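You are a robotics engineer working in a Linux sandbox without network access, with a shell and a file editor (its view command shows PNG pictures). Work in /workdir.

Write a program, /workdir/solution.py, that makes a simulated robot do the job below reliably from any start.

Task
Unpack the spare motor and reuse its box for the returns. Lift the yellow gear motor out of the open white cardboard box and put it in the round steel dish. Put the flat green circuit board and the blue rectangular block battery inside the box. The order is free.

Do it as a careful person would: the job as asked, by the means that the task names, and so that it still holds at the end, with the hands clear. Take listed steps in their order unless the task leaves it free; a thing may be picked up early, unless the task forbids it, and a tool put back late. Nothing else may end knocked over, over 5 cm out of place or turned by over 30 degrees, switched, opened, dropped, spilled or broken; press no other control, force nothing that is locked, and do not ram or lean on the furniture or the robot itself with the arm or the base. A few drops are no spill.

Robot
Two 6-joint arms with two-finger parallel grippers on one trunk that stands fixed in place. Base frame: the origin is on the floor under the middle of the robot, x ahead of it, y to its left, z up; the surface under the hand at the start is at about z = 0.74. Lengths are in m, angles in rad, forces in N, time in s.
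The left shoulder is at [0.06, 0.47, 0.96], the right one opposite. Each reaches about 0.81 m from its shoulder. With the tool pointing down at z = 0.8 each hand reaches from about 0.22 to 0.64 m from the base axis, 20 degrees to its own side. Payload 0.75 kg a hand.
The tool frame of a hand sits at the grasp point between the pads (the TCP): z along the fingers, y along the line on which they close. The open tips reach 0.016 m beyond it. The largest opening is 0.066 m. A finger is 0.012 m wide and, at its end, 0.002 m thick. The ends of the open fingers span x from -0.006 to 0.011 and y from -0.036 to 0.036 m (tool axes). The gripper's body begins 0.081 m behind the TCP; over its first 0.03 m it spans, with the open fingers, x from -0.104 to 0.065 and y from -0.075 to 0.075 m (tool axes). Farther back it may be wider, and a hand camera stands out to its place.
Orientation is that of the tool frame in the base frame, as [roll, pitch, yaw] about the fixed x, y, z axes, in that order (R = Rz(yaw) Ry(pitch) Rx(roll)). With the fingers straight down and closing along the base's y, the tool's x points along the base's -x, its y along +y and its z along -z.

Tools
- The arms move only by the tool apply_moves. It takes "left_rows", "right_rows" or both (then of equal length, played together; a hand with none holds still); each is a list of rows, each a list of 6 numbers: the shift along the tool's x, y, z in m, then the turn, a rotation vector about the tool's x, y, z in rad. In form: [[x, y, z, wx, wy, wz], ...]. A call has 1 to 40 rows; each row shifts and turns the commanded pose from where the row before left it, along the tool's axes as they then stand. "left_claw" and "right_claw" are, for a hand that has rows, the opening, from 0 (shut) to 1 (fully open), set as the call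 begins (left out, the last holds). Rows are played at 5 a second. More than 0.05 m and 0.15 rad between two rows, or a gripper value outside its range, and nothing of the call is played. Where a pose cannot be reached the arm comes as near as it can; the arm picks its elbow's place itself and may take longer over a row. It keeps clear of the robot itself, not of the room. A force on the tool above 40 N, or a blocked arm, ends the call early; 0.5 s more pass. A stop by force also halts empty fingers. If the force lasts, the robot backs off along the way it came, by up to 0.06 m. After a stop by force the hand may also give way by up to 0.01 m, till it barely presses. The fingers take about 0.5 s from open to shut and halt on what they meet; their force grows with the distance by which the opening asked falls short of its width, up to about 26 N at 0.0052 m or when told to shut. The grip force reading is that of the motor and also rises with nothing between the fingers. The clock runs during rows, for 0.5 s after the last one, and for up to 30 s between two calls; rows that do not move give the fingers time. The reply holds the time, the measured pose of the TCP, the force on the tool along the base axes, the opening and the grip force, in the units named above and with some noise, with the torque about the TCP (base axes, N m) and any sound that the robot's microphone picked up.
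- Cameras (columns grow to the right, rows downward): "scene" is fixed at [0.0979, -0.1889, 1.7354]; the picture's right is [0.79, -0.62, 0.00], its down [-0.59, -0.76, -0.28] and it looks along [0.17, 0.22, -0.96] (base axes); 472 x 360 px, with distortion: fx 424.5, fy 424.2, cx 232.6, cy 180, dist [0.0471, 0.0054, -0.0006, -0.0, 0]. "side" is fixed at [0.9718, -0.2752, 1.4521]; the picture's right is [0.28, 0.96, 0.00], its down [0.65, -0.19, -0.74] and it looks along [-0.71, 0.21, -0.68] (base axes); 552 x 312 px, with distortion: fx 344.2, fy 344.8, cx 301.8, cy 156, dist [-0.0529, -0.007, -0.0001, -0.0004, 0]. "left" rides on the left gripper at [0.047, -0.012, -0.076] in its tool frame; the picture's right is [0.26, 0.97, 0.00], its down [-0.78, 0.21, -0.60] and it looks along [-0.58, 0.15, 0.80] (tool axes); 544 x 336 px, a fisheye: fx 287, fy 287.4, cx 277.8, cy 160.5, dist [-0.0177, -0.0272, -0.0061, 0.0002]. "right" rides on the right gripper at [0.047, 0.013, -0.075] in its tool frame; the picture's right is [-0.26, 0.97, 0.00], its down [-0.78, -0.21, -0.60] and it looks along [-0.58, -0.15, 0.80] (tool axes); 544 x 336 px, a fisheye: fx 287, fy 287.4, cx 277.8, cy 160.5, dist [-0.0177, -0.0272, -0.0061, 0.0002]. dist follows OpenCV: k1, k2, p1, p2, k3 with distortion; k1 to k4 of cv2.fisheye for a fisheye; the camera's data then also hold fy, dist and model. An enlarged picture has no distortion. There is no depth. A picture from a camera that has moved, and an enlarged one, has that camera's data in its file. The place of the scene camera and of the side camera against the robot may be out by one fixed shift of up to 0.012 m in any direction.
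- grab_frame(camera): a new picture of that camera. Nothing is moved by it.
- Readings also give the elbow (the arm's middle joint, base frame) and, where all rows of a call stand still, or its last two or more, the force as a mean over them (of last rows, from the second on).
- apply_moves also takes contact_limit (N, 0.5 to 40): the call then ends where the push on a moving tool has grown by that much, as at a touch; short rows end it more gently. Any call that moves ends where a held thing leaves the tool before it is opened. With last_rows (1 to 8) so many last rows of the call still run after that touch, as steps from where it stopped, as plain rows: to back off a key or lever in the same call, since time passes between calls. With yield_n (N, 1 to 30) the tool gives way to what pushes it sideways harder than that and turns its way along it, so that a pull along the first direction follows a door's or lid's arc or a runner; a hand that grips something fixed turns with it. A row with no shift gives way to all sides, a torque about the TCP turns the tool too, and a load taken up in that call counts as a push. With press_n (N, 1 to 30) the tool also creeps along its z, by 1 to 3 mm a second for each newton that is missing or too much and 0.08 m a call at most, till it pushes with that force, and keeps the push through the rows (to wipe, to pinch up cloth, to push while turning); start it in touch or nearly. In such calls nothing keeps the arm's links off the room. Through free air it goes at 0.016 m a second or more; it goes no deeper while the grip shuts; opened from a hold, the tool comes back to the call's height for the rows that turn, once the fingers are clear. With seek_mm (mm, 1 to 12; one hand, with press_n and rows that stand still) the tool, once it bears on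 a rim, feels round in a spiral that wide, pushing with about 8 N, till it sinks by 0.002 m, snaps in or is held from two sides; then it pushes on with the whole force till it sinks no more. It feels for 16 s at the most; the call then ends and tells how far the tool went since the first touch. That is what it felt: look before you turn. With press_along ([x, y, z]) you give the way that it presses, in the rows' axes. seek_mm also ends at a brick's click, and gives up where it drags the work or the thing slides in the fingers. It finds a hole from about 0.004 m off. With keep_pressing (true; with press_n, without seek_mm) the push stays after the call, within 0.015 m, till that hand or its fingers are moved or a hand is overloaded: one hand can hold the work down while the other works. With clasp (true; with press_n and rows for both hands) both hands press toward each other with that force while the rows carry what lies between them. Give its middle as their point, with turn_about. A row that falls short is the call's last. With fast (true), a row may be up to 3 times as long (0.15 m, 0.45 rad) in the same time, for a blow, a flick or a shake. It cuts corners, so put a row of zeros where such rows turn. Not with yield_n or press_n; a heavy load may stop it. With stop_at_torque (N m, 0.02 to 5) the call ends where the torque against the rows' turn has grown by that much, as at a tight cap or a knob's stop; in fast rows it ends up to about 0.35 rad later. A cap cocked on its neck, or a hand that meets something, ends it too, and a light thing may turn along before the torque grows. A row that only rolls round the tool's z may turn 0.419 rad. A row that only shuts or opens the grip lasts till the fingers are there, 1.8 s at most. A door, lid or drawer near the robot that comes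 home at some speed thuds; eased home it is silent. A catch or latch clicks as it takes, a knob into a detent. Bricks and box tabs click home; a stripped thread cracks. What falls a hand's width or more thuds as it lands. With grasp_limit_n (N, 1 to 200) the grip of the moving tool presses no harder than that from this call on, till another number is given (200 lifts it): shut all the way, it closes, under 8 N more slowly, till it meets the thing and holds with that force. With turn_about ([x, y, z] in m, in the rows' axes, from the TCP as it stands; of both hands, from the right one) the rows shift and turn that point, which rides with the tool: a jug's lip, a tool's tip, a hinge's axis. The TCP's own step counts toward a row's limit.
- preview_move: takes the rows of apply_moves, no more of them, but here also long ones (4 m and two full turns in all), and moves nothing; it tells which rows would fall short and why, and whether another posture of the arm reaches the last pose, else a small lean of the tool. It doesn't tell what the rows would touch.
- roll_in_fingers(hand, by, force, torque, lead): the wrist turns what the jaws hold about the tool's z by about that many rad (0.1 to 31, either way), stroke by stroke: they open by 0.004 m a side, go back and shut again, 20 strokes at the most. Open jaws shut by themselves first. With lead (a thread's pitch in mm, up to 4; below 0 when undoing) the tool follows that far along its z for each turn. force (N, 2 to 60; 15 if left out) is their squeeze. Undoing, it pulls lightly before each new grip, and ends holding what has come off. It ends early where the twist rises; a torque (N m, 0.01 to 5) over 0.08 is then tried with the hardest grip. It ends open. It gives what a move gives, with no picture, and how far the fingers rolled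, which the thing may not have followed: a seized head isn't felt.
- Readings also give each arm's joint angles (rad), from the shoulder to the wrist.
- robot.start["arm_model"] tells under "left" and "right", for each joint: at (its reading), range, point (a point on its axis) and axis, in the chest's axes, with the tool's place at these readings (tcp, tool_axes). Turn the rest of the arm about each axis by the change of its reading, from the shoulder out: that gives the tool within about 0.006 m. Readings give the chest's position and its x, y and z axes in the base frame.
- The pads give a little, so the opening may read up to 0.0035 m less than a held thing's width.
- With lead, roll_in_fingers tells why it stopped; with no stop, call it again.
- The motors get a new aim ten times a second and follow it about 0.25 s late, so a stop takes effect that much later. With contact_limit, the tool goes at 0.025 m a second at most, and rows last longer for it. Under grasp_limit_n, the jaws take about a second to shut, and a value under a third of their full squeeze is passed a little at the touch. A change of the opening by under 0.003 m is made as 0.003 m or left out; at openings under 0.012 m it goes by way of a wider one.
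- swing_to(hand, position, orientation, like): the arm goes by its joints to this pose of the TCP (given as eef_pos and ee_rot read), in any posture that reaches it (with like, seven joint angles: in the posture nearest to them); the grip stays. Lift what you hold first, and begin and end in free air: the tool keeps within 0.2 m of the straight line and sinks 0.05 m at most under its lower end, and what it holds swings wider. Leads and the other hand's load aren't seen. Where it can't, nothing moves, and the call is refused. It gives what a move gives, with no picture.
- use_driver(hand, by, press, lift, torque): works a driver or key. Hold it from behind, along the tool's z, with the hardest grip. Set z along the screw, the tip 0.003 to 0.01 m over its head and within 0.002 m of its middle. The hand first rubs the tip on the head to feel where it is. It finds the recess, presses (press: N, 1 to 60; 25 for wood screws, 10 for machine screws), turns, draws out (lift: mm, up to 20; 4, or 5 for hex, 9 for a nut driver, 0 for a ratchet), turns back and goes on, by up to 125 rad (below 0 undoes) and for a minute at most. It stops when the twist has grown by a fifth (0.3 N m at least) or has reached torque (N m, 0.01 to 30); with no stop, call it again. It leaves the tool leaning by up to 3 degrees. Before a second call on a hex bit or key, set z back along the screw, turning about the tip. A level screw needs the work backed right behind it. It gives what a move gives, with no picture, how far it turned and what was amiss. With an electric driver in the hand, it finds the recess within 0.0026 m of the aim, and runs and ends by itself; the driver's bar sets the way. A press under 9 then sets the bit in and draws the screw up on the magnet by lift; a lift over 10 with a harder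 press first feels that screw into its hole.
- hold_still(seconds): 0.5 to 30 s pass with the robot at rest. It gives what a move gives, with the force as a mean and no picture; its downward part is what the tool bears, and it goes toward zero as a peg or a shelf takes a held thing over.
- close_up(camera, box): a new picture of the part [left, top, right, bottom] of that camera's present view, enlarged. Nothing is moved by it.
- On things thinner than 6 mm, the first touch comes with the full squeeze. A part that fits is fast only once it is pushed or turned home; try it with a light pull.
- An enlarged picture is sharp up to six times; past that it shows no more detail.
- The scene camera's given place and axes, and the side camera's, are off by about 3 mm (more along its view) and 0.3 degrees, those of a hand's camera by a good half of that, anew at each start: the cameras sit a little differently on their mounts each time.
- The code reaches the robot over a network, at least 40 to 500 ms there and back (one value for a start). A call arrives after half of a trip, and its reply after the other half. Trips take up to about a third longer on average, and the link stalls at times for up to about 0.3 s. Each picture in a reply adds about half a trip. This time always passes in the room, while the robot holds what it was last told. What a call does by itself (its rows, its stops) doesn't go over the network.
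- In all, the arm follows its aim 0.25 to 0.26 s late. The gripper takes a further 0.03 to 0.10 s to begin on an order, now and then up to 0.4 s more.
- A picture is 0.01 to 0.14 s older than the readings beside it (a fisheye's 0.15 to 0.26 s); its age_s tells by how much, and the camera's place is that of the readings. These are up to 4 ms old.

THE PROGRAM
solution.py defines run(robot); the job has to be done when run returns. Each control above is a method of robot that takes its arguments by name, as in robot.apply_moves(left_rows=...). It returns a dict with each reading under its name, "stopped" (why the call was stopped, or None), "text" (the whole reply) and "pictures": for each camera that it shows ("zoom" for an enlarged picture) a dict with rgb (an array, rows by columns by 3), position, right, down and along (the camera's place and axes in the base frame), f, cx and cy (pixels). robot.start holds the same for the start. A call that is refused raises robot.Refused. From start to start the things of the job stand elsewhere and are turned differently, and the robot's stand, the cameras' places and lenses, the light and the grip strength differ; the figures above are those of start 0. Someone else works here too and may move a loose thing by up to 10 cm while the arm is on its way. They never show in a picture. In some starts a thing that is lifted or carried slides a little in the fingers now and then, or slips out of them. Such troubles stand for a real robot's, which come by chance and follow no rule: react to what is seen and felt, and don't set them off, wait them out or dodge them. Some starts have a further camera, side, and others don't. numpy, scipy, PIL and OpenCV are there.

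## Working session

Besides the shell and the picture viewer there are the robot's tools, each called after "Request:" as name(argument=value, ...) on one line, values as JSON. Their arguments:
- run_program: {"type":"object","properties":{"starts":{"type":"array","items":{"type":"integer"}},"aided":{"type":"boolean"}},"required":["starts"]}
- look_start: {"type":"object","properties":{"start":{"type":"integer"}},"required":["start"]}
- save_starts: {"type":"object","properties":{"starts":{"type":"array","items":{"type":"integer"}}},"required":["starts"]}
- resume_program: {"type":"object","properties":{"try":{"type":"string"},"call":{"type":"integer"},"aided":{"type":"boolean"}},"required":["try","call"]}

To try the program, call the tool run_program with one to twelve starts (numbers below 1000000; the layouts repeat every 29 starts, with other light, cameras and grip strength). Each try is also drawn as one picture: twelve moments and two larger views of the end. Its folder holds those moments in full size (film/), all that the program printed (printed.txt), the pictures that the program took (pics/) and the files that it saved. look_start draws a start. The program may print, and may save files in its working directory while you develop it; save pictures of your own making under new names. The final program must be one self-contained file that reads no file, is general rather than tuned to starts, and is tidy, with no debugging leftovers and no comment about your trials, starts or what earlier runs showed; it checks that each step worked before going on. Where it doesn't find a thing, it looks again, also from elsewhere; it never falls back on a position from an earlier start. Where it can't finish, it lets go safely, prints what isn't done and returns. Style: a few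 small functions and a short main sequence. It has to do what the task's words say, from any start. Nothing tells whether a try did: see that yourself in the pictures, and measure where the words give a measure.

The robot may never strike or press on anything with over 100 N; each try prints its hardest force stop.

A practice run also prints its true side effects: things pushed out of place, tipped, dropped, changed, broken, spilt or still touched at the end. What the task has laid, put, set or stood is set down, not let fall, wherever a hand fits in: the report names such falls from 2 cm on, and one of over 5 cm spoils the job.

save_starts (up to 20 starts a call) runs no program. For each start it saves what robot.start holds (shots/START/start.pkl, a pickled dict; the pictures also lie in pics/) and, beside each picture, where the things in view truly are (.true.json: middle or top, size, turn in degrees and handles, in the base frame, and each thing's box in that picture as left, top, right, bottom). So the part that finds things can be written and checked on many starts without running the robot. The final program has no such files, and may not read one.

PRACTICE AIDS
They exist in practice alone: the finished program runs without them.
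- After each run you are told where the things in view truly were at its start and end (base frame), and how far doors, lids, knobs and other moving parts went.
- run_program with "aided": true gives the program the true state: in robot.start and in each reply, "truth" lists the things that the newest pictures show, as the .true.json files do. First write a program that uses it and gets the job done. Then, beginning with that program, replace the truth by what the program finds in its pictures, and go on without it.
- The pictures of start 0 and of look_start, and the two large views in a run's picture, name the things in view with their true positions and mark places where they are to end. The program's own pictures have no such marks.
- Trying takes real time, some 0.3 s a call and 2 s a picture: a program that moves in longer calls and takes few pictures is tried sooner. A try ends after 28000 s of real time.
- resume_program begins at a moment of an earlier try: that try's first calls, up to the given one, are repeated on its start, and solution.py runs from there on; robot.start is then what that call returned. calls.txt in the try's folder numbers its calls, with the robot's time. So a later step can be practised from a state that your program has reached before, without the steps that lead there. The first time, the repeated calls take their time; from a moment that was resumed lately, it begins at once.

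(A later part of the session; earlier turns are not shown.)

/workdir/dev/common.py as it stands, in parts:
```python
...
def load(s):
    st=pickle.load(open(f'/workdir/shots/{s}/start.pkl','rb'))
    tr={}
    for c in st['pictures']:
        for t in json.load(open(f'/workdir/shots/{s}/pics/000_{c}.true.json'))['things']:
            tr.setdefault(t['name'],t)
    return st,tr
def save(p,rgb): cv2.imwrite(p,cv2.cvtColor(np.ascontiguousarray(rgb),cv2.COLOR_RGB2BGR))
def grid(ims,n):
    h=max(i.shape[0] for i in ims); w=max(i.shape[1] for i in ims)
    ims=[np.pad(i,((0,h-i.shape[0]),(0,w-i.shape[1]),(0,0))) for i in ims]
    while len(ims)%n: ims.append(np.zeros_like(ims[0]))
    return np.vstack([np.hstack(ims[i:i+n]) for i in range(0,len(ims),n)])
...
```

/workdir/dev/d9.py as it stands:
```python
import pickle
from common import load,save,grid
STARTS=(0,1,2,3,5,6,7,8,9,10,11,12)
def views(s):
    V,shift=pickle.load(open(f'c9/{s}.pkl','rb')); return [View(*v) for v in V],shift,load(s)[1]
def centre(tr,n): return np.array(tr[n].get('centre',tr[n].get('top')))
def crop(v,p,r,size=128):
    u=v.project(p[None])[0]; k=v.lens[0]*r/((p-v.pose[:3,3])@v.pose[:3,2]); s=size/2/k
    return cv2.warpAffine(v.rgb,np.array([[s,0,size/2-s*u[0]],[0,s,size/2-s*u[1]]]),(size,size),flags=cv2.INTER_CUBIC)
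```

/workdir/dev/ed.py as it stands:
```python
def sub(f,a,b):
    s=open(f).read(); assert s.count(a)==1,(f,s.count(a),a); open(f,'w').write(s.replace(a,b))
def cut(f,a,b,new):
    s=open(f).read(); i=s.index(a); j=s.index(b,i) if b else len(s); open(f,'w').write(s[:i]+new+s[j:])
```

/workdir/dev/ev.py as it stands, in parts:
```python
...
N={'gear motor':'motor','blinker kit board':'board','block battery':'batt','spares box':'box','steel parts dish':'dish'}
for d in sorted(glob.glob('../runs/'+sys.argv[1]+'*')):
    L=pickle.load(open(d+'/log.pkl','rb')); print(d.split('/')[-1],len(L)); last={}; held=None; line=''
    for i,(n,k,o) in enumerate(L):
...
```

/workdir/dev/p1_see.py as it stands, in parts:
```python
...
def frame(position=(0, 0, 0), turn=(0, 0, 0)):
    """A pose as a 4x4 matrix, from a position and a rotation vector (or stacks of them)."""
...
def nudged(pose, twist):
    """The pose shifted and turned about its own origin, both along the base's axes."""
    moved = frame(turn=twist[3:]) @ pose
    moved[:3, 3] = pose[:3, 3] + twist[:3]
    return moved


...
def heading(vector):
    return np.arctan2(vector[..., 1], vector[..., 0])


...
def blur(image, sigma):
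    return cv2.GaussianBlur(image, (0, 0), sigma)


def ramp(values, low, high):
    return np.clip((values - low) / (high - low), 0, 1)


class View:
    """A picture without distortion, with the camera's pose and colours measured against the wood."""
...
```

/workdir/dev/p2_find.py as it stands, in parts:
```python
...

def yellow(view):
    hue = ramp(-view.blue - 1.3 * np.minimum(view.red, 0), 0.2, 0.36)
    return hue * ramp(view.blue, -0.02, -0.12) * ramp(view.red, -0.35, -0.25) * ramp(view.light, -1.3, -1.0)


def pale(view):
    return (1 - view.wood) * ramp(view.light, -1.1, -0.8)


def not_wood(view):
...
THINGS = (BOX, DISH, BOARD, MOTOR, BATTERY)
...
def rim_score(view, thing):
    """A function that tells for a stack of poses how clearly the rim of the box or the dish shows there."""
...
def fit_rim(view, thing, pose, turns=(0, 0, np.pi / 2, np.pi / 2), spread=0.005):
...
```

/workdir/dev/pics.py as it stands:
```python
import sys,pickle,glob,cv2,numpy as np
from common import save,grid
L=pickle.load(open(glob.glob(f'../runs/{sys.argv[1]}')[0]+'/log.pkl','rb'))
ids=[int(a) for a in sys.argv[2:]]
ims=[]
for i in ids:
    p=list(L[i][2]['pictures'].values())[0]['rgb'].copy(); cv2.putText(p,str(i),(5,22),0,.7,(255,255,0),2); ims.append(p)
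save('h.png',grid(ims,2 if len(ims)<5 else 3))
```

```bash
cd /workdir/dev; sed -i 's/^for d in sorted/import builtins\ndef print(*a):\n    global NL; NL+=1\n    if NL<16 or "END" in a[0]: builtins.print(*a)\nfor d in sorted/; s/^    L=pickle.load(open(d+/    NL=0; L=pickle.load(open(d+/' ev.py; grep -v "locate\|err " ../runs/016_start26/dbg.txt | cut -c1-200 | awk '/gripped circuit/{p=1} p' | grep -v "^      \(9[2-5]\|11[5-9]\|12[0-2]\|14[0-9]\|16[6-9]\|17[0-4]\) " | head -64
```

```text
  gripped circuit board 0.0486
  deliver circuit board 9.6 ideal 0.3 right lean 16 [0.0002 0.0123 0.0515]
  relay 2.1 [ 0.337 -0.252  1.161  0.     0.007  0.024]
      96 right to [ 0.245 -0.372  0.882] miss [ 3.2 -0.5 11.1  0.7 -2.1  0.3] [13.6, 3.3, -3.7] 0.0486 0.118
  call 97 None ['right hand out of reach, approached as far as the arm can: row 5 (row 5: joint 6 at its end (1 is at the shoulder); short by 0.009 m and 0.0 rad)']
      97 right to [ 0.298 -0.306  0.8  ] miss [-7.  -6.   8.5 -0.3  0.6 -0.2] [-6.1, -3.7, 9.3] 0.0486 0.166
  call 98 None ['right hand out of reach, approached as far as the arm can: row 1 (row 1: joint 6 at its end (1 is at the shoulder); short by 0.007 m and 0.017 rad)']
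      98 right to [ 0.298 -0.306  0.8  ] miss [-3.2 -2.6  5.5  0.3  0.7 -0.2] [-8.0, -1.3, 7.8] 0.0486 0.166
   look 99 right True [-3.   1.2  0.6  0.1  0.1  0.1]
  call 100 None ['right hand out of reach, approached as far as the arm can: row 1 (row 1: joint 6 at its end (1 is at the shoulder); short by 0.005 m and 0.017 rad)']
      100 right to [ 0.297 -0.307  0.801] miss [-3.3  0.9  4.7  0.3  0.5  0.4] [-9.3, -1.2, 6.1] 0.0486 0.166
  call 101 None ['right hand out of reach, approached as far as the arm can: row 1 (row 1: joint 6 at its end (1 is at the shoulder); short by 0.003 m and 0.017 rad)']
      101 right to [ 0.297 -0.307  0.801] miss [-0.   0.8  4.7  0.4  0.4  0.2] [-7.3, -5.0, 6.2] 0.0486 0.166
  call 102 None ['right hand out of reach, approached as far as the arm can: row 1 (row 1: joint 6 at its end (1 is at the shoulder); short by 0.003 m and 0.017 rad)']
      102 right to [ 0.297 -0.307  0.801] miss [ 0.5  0.5  3.5  0.2  0.5 -0.1] [-8.4, -3.4, 6.9] 0.0486 0.166
  call 103 None ['right hand out of reach, approached as far as the arm can: row 1 (row 1: joint 6 at its end (1 is at the shoulder); short by 0.013 m and 0.017 rad)']
      103 right to [ 0.304 -0.299  0.791] miss [-4.6 -6.3 10.6 -0.   0.7 -0. ] [-6.3, -4.7, 7.7] 0.0486 0.177
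  call 104 None ['right hand out of reach, approached as far as the arm can: row 1 (row 1: joint 6 at its end (1 is at the shoulder); short by 0.009 m and 0.017 rad)']
      104 right to [ 0.304 -0.299  0.791] miss [-0.6 -2.8  7.6  0.   0.8  0.6] [-7.1, -5.2, 7.2] 0.0486 0.177
  call 105 None ['right hand out of reach, approached as far as the arm can: row 1 (row 1: joint 6 at its end (1 is at the shoulder); short by 0.007 m and 0.017 rad)']
      105 right to [ 0.304 -0.299  0.791] miss [ 0.7 -0.9  7.   0.3  0.9  0.1] [-7.3, -4.8, 8.1] 0.0486 0.177
  call 106 None ['right hand out of reach, approached as far as the arm can: row 1 (row 1: joint 6 at its end (1 is at the shoulder); short by 0.018 m and 0.017 rad)']
      106 right to [ 0.312 -0.288  0.777] miss [-4.1 -8.1 16.   0.3  1.3  0. ] [-6.6, -4.4, 9.3] 0.0486 0.192
  call 107 None ['right hand out of reach, approached as far as the arm can: row 1 (row 1: joint 6 at its end (1 is at the shoulder); short by 0.016 m and 0.017 rad)']
      107 right to [ 0.312 -0.288  0.777] miss [-3.  -6.1 14.1  0.2  1.2  0.1] [-6.8, -4.7, 8.8] 0.0486 0.192
  call 108 None ['right hand out of reach, approached as far as the arm can: row 1 (row 1: joint 6 at its end (1 is at the shoulder); short by 0.014 m and 0.017 rad)']
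      108 right to [ 0.312 -0.288  0.777] miss [-1.8 -4.3 12.2  0.3  1.5  0.5] [-7.3, -2.2, 9.0] 0.0486 0.192
TROUBLE 108 something is in the hand's way
      110 right to [ 0.311 -0.293  0.814] miss [ 3.8  1.9  5.   0.7 -0.8 -0.1] [8.4, 3.9, -12.1] 0.0486 0.187
      111 right to [ 0.29  -0.32   0.848] miss [ 2.1  0.8  0.9  0.3 -0.2  0. ] [10.6, 2.9, -8.1] 0.0486 0.161
      112 right to [ 0.269 -0.347  0.883] miss [-1.   0.6  1.8  0.  -0.1 -0.3] [11.0, 4.7, -2.5] 0.0486 0.147
      113 right to [ 0.24  -0.306  0.905] miss [-4.  -3.8 -1.8 -0.3 -0.5  0.5] [-8.1, -9.3, -3.2] 0.0485 0.29
  deliver circuit board 9.6 ideal 0.3 right lean 16 [0.0001 0.0124 0.0517]
  relay 1.8 [ 0.34  -0.205  0.004  0.001 -0.005  0.045]
      125 right to [ 0.202 -0.165  0.883] miss [ 3.7 -1.4 -0.3 -0.1  0.4 -0.5] [0.7, -14.2, 1.3] 0.0485 0.357
  call 126 None ["right hand out of reach, approached as far as the arm can: row 4 (row 4: the arm would meet the robot's body; short by 0.022 m and 0.0 rad)"]
      126 right to [ 0.278 -0.189  0.801] miss [-15.2  10.4  20.3   0.6  -0.3  -0.1] [-0.6, 4.1, 5.5] 0.0485 0.34
  call 127 None ["right hand out of reach, approached as far as the arm can: row 1 (row 1: the arm would meet the robot's body; short by 0.013 m and 0.0 rad)"]
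      127 right to [ 0.278 -0.189  0.801] miss [-15.1  10.1  19.6   0.5  -0.3  -0.1] [-1.6, 4.3, 5.5] 0.0485 0.34
  call 128 None ["right hand out of reach, approached as far as the arm can: row 1 (row 1: the arm would meet the robot's body; short by 0.028 m and 0.017 rad)"]
      128 right to [ 0.278 -0.189  0.801] miss [-15.1   9.8  19.4   0.5  -0.3  -0.1] [-0.8, 3.7, 4.9] 0.0485 0.34
   look 129 right True [ 0.1  1.   0.2 -0.1 -0.1 -0. ]
  call 130 None ["right hand out of reach, approached as far as the arm can: row 1 (row 1: the arm would meet the robot's body; short by 0.009 m and 0.017 rad)"]
      130 right to [ 0.264 -0.185  0.816] miss [-1.5  6.1  4.4  0.3 -0.3 -0.2] [-0.5, 3.0, 5.4] 0.0485 0.34
  call 131 None ["right hand out of reach, approached as far as the arm can: row 1 (row 1: the arm would meet the robot's body; short by 0.007 m and 0.017 rad)"]
      131 right to [ 0.264 -0.185  0.816] miss [-1.5  5.9  4.2  0.3 -0.3 -0.2] [-0.8, 0.8, 4.1] 0.0485 0.34
  call 132 None ["right hand out of reach, approached as far as the arm can: row 1 (row 1: the arm would meet the robot's body; short by 0.007 m and 0.017 rad)"]
      132 right to [ 0.264 -0.185  0.816] miss [-1.5  5.7  4.   0.2 -0.3 -0.2] [-0.7, 1.1, 5.2] 0.0485 0.34
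  call 133 None ["right hand out of reach, approached as far as the arm can: row 1 (row 1: the arm would meet the robot's body; short by 0.019 m and 0.017 rad)"]
      133 right to [ 0.273 -0.187  0.806] miss [-10.4   8.3  14.1   0.3  -0.4  -0.2] [-2.3, 1.8, 5.4] 0.0485 0.34
  call 134 None ["right hand out of reach, approached as far as the arm can: row 1 (row 1: the arm would meet the robot's body; short by 0.02 m and 0.017 rad)"]
      134 right to [ 0.273 -0.187  0.806] miss [-10.5   8.2  14.    0.3  -0.3  -0.3] [-0.8, 1.7, 3.9] 0.0485 0.34
  call 135 None ["right hand out of reach, approached as far as the arm can: row 1 (row 1: the arm would meet the robot's body; short by 0.019 m and 0.017 rad)"]
      135 right to [ 0.273 -0.187  0.806] miss [-10.4   8.2  13.9   0.4  -0.4  -0.3] [-1.1, 0.6, 4.8] 0.0485 0.34
TROUBLE 135 something is in the hand's way
      137 right to [ 0.263 -0.179  0.845] miss [ 0.  -1.1 -0.9 -0.  -0.2 -0.2] [1.2, 4.0, -8.9] 0.0485 0.346
      138 right to [ 0.228 -0.168  0.883] miss [ 1.5 -4.4 -0.6 -0.7 -0.   0.3] [0.5, -2.9, -8.5] 0.0485 0.355
      139 right to [ 0.24  -0.306  0.905] miss [-2.7  5.   2.3  1.3  0.2 -0.2] [2.8, 3.4, -6.5] 0.0485 0.29
  deliver circuit board 9.6 ideal 0.3 right lean 16 [0.0002 0.0124 0.0517]
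  relay 1.8 [ 0.34  -0.208  0.001  0.001  0.     0.04 ]
      151 right to [ 0.202 -0.169  0.883] miss [ 2.8 -2.2  4.   0.4 -0.6 -0.2] [1.1, -12.2, 1.3] 0.0485 0.353
  call 152 None ["right hand out of reach, approached as far as the arm can: row 5 (row 5: the arm would meet the robot's body; short by 0.023 m and 0.0 rad)"]
      152 right to [ 0.278 -0.192  0.801] miss [-14.8  10.7  20.7   0.7  -0.4  -0. ] [-0.6, 5.7, 4.3] 0.0485 0.336
  call 153 None ["right hand out of reach, approached as far as the arm can: row 1 (row 1: the arm would meet the robot's body; short by 0.013 m and 0.017 rad)"]
```

```bash
cd /workdir/dev; python3 - <<'E'
import pickle,numpy as np
np.set_printoptions(precision=3,suppress=True,linewidth=170)
L=pickle.load(open('../runs/016_start26/log.pkl','rb'))
print(np.array(L[0][2]['arm_model']['right']['range']).T)
for i in (96,97,102,108): print(i,L[i][2]['right_joint angles'])
import glob
J=np.array([o[s+'_joint angles'] for f in glob.glob('../runs/01[36]*/log.pkl') for n,k,o in pickle.load(open(f,'rb')) for s in('left','right') if s+'_rows' in k and 't' in o])
print(np.percentile(J,[0,1,50,99,100],axis=0))
E
grep -h "out of reach" ../runs/016*/dbg.txt | sed 's/.*(row [0-9]*: //; s/;.*//' | sort | uniq -c; for s in 12 13 16; do grep -B3 "TROUBLE" ../runs/016_start$s/dbg.txt | cut -c1-150; done; python3 pics.py 016_start16 47 52 2>/dev/null;  grep -v "locate\|err " ../runs/016_start16/dbg.txt | cut -c1-150 | awk '/gripped motor/{p=1} p' | head -12
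```

```text
[[-3.054 -1.815  0.     0.035 -3.054 -1.833 -3.054]
 [ 3.054  1.222  0.     3.107  3.054  2.199  3.054]]
96 [-0.079, -0.536, 0.0, 2.932, 1.185, 0.721, -2.128]
97 [0.379, 0.175, 0.0, 2.81, 2.361, 0.684, -3.056]
102 [0.377, 0.218, 0.0, 2.773, 2.365, 0.698, -3.06]
108 [0.415, 0.314, 0.0, 2.698, 2.395, 0.703, -3.061]
[[-0.89  -0.613  0.     0.785 -1.14   0.344 -3.07 ]
 [-0.044 -0.575  0.     0.806 -1.117  0.411 -2.623]
 [ 0.867  0.522  0.     1.522 -0.003  1.016 -0.03 ]
 [ 1.386  1.143  0.     2.39   1.101  1.698  2.292]
 [ 1.564  1.18   0.     2.932  2.409  1.728  2.316]]
     11 joint 6 at its end (1 is at the shoulder)
     18 the arm would meet the robot's body
   look 31 right True [ 0.2  0.1 -0.1 -0.   0.   0. ]
   rim box 0.33 [-0.1  0.6  0. ]
      err box [4.6 6.7] -1 true [0.414, -0.082, 0.788] 107.0 0
TROUBLE 31 the box doesn't show where it was
--
      82 left to [ 0.31  -0.03   0.904] miss [ 1.7  4.8 -3.3  0.7 -0.7  0.5] [-12.4, 26.5, -4.2] 0.0661 0.571
   look 83 left True [-4.4  0.5 -1.3  0.1 -0.1  0.1]
   locate motor []
TROUBLE 83 the motor doesn't show where it was
   look 115 right True [-0.5 -0.5  0.1 -0.  -0.   0. ]
   rim box 0.32 [1.4 2.6 0.1]
      err box [ 5.2 -1.3] 0 true [0.324, -0.089, 0.788] -45.0 0
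TROUBLE 115 the box doesn't show where it was
   look 109 left True [-0.1 -0.9  1.1 -0.1 -0.  -0. ]
   rim box 0.03 [ 0.3 -2.5  2.5]
      err box [  74.9 -150.3] 39 true [0.297, 0.108, 0.788] -105.0 0
TROUBLE 109 the box doesn't show where it was
  gripped motor 0.0215
      46 left to [ 0.375 -0.043  0.802] miss [ 1.6 -1.7  1.  -0.4 -0.3  0.1] [13.7, -24.1, -6.5] 0.0215 0.576
      47 left to [ 0.37  -0.041  0.829] miss [ 1.6  1.2 -2.   0.3  0.2  0.3] [5.3, -9.6, -6.4] 0.0219 0.575
      48 left to [ 0.366 -0.039  0.857] miss [ 0.   0.5  2.2 -0.1 -0.   0.1] [14.5, -24.3, -3.5] 0.0215 0.575
      49 left to [ 0.362 -0.037  0.885] miss [-1.8  1.7 -3.3  0.4  0.2 -0.1] [1.0, -2.0, -7.2] 0.0215 0.576
  deliver motor 0.0 ideal 0.0 left lean 9 [ 0.0019 -0.0019  0.0366]
      50 left to [0.285 0.206 0.885] miss [-0.2 -2.8  7.3 -1.4 -0.6 -0.3] [9.3, -11.4, -1.5] 0.0215 0.391
   look 51 left True [-1.1  0.2 -0.5  0.   0.1  0. ]
   rim dish 0.48 [1.  1.9 2. ]
      52 left to [0.351 0.224 0.885] miss [-1.7 -0.5  7.7 -1.2 -0.4  0.1] [-9.6, 7.9, -1.6] 0.0215 0.423
      53 left to [0.351 0.223 0.887] miss [ 1.   1.   0.4 -0.1 -0.3 -0.1] [-9.2, 10.2, -1.4] 0.0215 0.424
      54 left to [0.351 0.226 0.874] miss [ 2.2 -1.8  2.1 -0.  -0.2  0. ] [-2.9, 2.5, 1.9] 0.0215 0.419
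```

```bash
cd /workdir/dev; python3 - <<'E'
import pickle,cv2,numpy as np
from common import save,grid
ims=[]
for s,i in ((12,83),(12,31),(13,115),(14,69)):
    L=pickle.load(open(f'../runs/016_start{s}/log.pkl','rb'))
    while 'pictures' not in L[i][2] or L[i][0]!='grab_frame': i+=1
    p=list(L[i][2]['pictures'].values())[0]['rgb'].copy(); cv2.putText(p,f'{s}:{i}',(5,22),0,.7,(255,255,0),2); ims.append(p)
save('h.png',grid(ims,2))
E
```

```text
(no output)
```

View /workdir/dev/h.png

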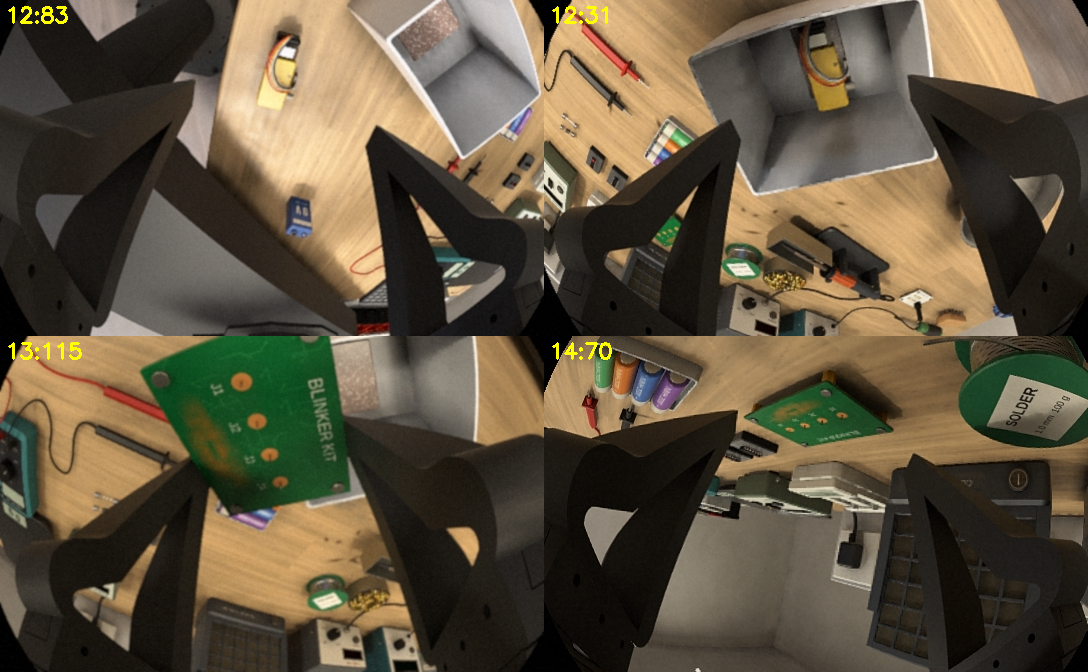

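```bash
cd /workdir/dev; export OMP_NUM_THREADS=1; (python3 ds.py 016_start12 016_start13 016_start14 >/tmp/a.txt 2>&1 &  python3 ds.py 016_start16 016_start26 > /tmp/b.txt 2>&1; wait); grep -hv Looking /tmp/a.txt /tmp/b.txt; cat > v7.py <<'E'
from common import *
import pickle,sys
exec(open('p1_see.py').read()+open('p2_find.py').read())
ims=[]
for r,i in (('016_start12',83),('013_start12',119)):
    V,C=pickle.load(open(f'ds/{r}.pkl','rb')); v=View(*V[i])
    g=lambda a:cv2.cvtColor((np.clip(a,0,1)*255).astype(np.uint8),cv2.COLOR_GRAY2RGB)
    crop=np.s_[50:250,240:440]
    w=v.wood*v.seen; loc=lambda c:c-blur(c*w,25)/(blur(w,25)+.05)
    ims+=[v.rgb[crop],g(.5-v.blue*1.5)[crop],g(.5-v.red*1.5)[crop],g(yellow(v))[crop],g(v.wood)[crop],g(2.5*(-loc(v.blue)-1.3*np.minimum(v.red,0)))[crop]]
    if i==83: print(v.rgb[150:185:8,300:345:9].reshape(5,-1))
save('h.png',grid(ims,6))
E
python3 v7.py
```

```text
016_start12 23 34
016_start13 17 24
016_start14 22 28
016_start16 18 25
016_start26 22 33
[[228 195 156 228 200 164 210 185 157 238 184 112 145 127  98]
 [225 191 152 229 198 162 212 186 158 255 233 161 221 200 165]
 [228 196 156 225 197 157 219 190 155 254 238 168 228 173 128]
 [238 208 170 238 212 177 217 183 133 255 245 176 253 237 166]
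 [247 222 187 242 216 182 231 205 151 254 245 180 252 241 173]]
```

View /workdir/dev/h.png

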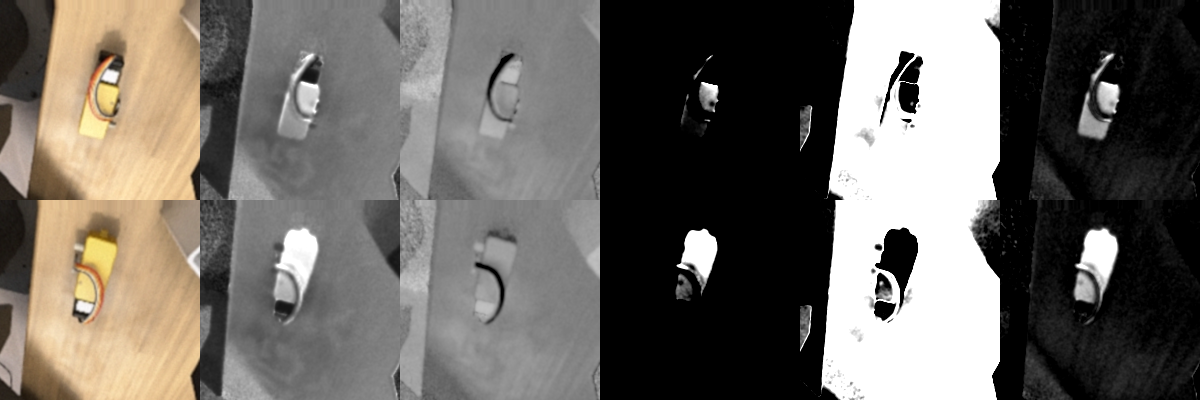

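```bash
cd /workdir/dev; python3 - <<'E'
from ed import *
f='p2_find.py'
cut(f,"def yellow(view):","def pale(",'''def yellow(view):
    """Glare bleaches the motor and the wood alike, so it is measured against the wood nearby."""
    wood = view.wood * view.seen
    depth = blur(view.blue * wood, 25) / (blur(wood, 25) + 0.05) - view.blue
    hue = ramp(depth - 1.3 * np.minimum(view.red, 0), 0.18, 0.32)
    return hue * ramp(depth, 0.02, 0.1) * ramp(view.red, -0.35, -0.25) * ramp(view.light, -1.3, -1.0)


''')
E
cat > t7.py <<'E'
import sys,pickle,glob,time
exec(open('p1_see.py').read()+open('p2_find.py').read()+open('d9.py').read())
def dbg(*a): pass
BY={t.name:t for t in THINGS}; rng=np.random.default_rng(1)
shifts=np.mgrid[-.1:.101:.0025,-.1:.101:.0025,0:1].reshape(3,-1).T; shifts=shifts[(np.hypot(*shifts.T[:2])>.009)&(np.hypot(*shifts.T[:2])<.105)]
def test(view,th,P):
    v,Q=fit_rim(view,th,P,(0,0),.0025); return v,rim_score(view,th)(frame(shifts)@P).max()
for f in sorted(g for p in sys.argv[1:] for g in glob.glob('ds/%s*.pkl'%p)):
    V,C=pickle.load(open(f,'rb')); out=[]
    for c in C:
        if c['fn']!='follow_rim' or ('016_start16' in f and c['i']==109): continue
        th=BY[c['thing']]; P=c['state'][th.name][0]; view=View(*V[c['i']]); v,o=test(view,th,P); neg=[]
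        for j in range(4):
            an=rng.uniform(0,7) if j else heading(P[:3,0])+np.pi/2*rng.integers(4); r=rng.uniform(.015,.09); neg.append(test(view,th,nudged(P,np.r_[r*np.cos(an),r*np.sin(an),0,0,0,0])))
        w=max(neg,key=lambda n:n[0]-n[1]); out.append('%d%s %.2f>%.2f[%.2f>%.2f]'%(c['i'],th.name[0],v,o,*w))
    print(f[3:-4],' '.join(out))
E
export OMP_NUM_THREADS=1; python3 t5.py motor > /tmp/a.txt & time python3 t7.py 013 016 > /tmp/b.txt; wait; cat /tmp/a.txt; echo; cat /tmp/b.txt
```

```text
010_start0 10S 0.96/0.35(4,1) 26 0.95/0.00(5,1) 28 0.98/0.00(3,1)
011_start1 13S 1.03/0.25(3,1) 29 0.89/0.00(4,-1) 32 0.83/0.00(2,-1) 35 0.85/0.00(4,-2)
011_start2 9S 0.96/0.38(2,-3) 25 0.86/0.00(10,-2) 27 0.97/0.00(3,1)
011_start3 10S 0.95/0.39(2,4) 26 0.84/0.00(3,-1) 29 0.87/0.00(4,-2) 32 0.93/0.00(3,-1) 35 0.86/0.00(4,-2) 49 0.89/0.00(3,-1) 52 0.88/0.00(5,-2) 60 0.86/0.00(4,-1) 94 0.93/0.00(3,-1)
011_start9 8S 1.00/0.18(3,-1) 24 0.99/0.00(3,-1) 26 1.01/0.00(5,0) 72S 0.77/0.18(4,1) 74 0.70/0.00(4,-1) 76 0.75/0.00(3,-1)
013_start0 10S 0.96/0.37(4,0) 25 0.91/0.00(3,1) 27 0.95/0.00(3,0)
013_start12 12S 0.98/0.31(3,3) 42 0.99/0.00(2,0) 44 0.98/0.00(2,-0) 80 0.81/0.00(2,0) 91S 0.82/0.32(2,0) 93 0.76/0.00(2,0) 119 0.76/0.00(2,0)
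013_start2 9S 0.96/0.38(2,-3) 24 0.89/0.00(9,-1) 26 0.99/0.00(6,1)
013_start4 8S 0.94/0.36(6,-2) 23 0.85/0.00(6,-1) 25 0.90/0.00(5,-2) 27 0.85/0.00(5,-2) 29 0.77/0.00(9,-1)
016_start12 12S 0.98/0.32(2,2) 29 0.98/0.00(2,0) 44 0.96/0.00(4,-1) 46 1.02/0.00(4,-2) 83 0.45/0.00(5,-2) 94S 0.80/0.32(5,-1) 96 0.70/0.00(6,-1) 98 0.78/0.00(5,-2)
016_start13 8S 0.98/0.36(3,-2) 23 1.00/0.00(5,-2) 25 1.00/0.00(4,-1) 61 0.73/0.00(3,-2) 63 0.64/0.00(3,-1)
016_start14 12S 0.95/0.38(4,-0) 28 1.00/0.00(3,-2) 30 0.99/0.00(3,-2)
016_start16 14S 1.03/0.29(2,-1) 30 0.98/0.00(2,-4) 32 1.01/0.00(2,-2)
016_start26 13S 1.02/0.35(3,-1) 29 0.96/0.00(5,-1) 31 0.96/0.00(5,-2)

013_start0 25b 0.71>0.35[0.11>0.59] 27b 0.65>0.39[0.26>0.59] 45d 0.45>0.40[0.17>0.41] 83b 0.52>0.30[0.10>0.43] 125b 0.52>0.32[0.19>0.40]
013_start12 29b 0.38>0.26[0.16>0.28] 42b 0.42>0.24[0.17>0.25] 44b 0.36>0.20[0.05>0.22] 212b 0.51>0.36[0.27>0.42]
013_start2 24b 0.78>0.43[0.37>0.62] 26b 0.66>0.38[0.12>0.44] 44d 0.32>0.25[0.25>0.30] 84b 0.56>0.36[0.32>0.53] 98b 0.49>0.38[0.27>0.38] 148b 0.57>0.40[0.33>0.55]
013_start4 23b 0.59>0.31[0.19>0.46] 25b 0.55>0.26[0.13>0.38] 27b 0.58>0.30[0.10>0.38] 29b 0.46>0.29[0.20>0.32] 50d 0.53>0.44[0.12>0.47] 86b 0.50>0.34[0.16>0.39] 128b 0.57>0.32[0.34>0.39]
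016_start12 29b 0.39>0.26[0.15>0.25] 31b 0.33>0.21[0.14>0.25] 44b 0.35>0.27[0.14>0.22] 46b 0.36>0.26[0.15>0.28] 117d 0.40>0.31[0.11>0.35] 175b 0.47>0.31[0.21>0.41] 216b 0.66>0.44[0.17>0.37]
016_start13 23b 0.70>0.36[0.32>0.50] 25b 0.61>0.35[0.35>0.43] 78d 0.50>0.33[0.43>0.47] 115b 0.32>0.24[0.04>0.25] 124b 0.41>0.24[0.12>0.36] 164b 0.53>0.33[0.25>0.41]
016_start14 28b 0.64>0.41[0.30>0.34] 30b 0.61>0.44[0.16>0.35] 48d 0.52>0.39[0.40>0.50] 145b 0.51>0.33[0.34>0.32] 186b 0.60>0.27[0.23>0.30]
016_start16 30b 0.67>0.41[0.23>0.48] 32b 0.68>0.37[0.28>0.52] 51d 0.48>0.31[0.25>0.43] 124b 0.53>0.40[0.36>0.41] 164b 0.54>0.39[0.17>0.48]
016_start26 29b 0.62>0.38[0.31>0.51] 31b 0.54>0.29[0.08>0.37] 50d 0.56>0.35[0.39>0.51] 226b 0.54>0.40[0.35>0.37] 265b 0.48>0.35[0.16>0.35]
real	1m10.441s
user	1m32.177s
sys	0m2.591s
```

```bash
cd /workdir/dev; ls; wc -l p*.py; cat mk.sh
```

```text
body.pkl
c9
cache9.py
col.py
common.py
d9.py
ds
ds.py
ed.py
ev.py
exp_a.py
exp_b.py
exp_c.py
exp_d.py
fitm.py
g0.png
g12.png
g18.png
g24.png
g6.png
h.png
kin.py
lay.py
lib0.py
mk.sh
mot.py
ortho.py
p1_see.py
p2_find.py
p2_old.py
p3_arm.py
p4_plan.py
p5_act.py
pics.py
prof.py
rec.py
reg.pkl
reg.py
replay.py
t2.py
t3.py
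t4.py
t5.py
t6.py
t7.py
t_find.py
v1.py
v10.py
v2.py
v3.py
v4.py
v5.py
v6.py
v7.py
v8.py
v9.py
  236 p1_see.py
  249 p2_find.py
  144 p2_old.py
  162 p3_arm.py
  127 p4_plan.py
  286 p5_act.py
    8 pics.py
   20 prof.py
 1232 total
#!/bin/sh
cd /workdir/dev; cat p1_see.py p2_find.py p3_arm.py "$@" rec.py > ../solution.py; python3 -m py_compile ../solution.py && rm -rf ../__pycache__
```

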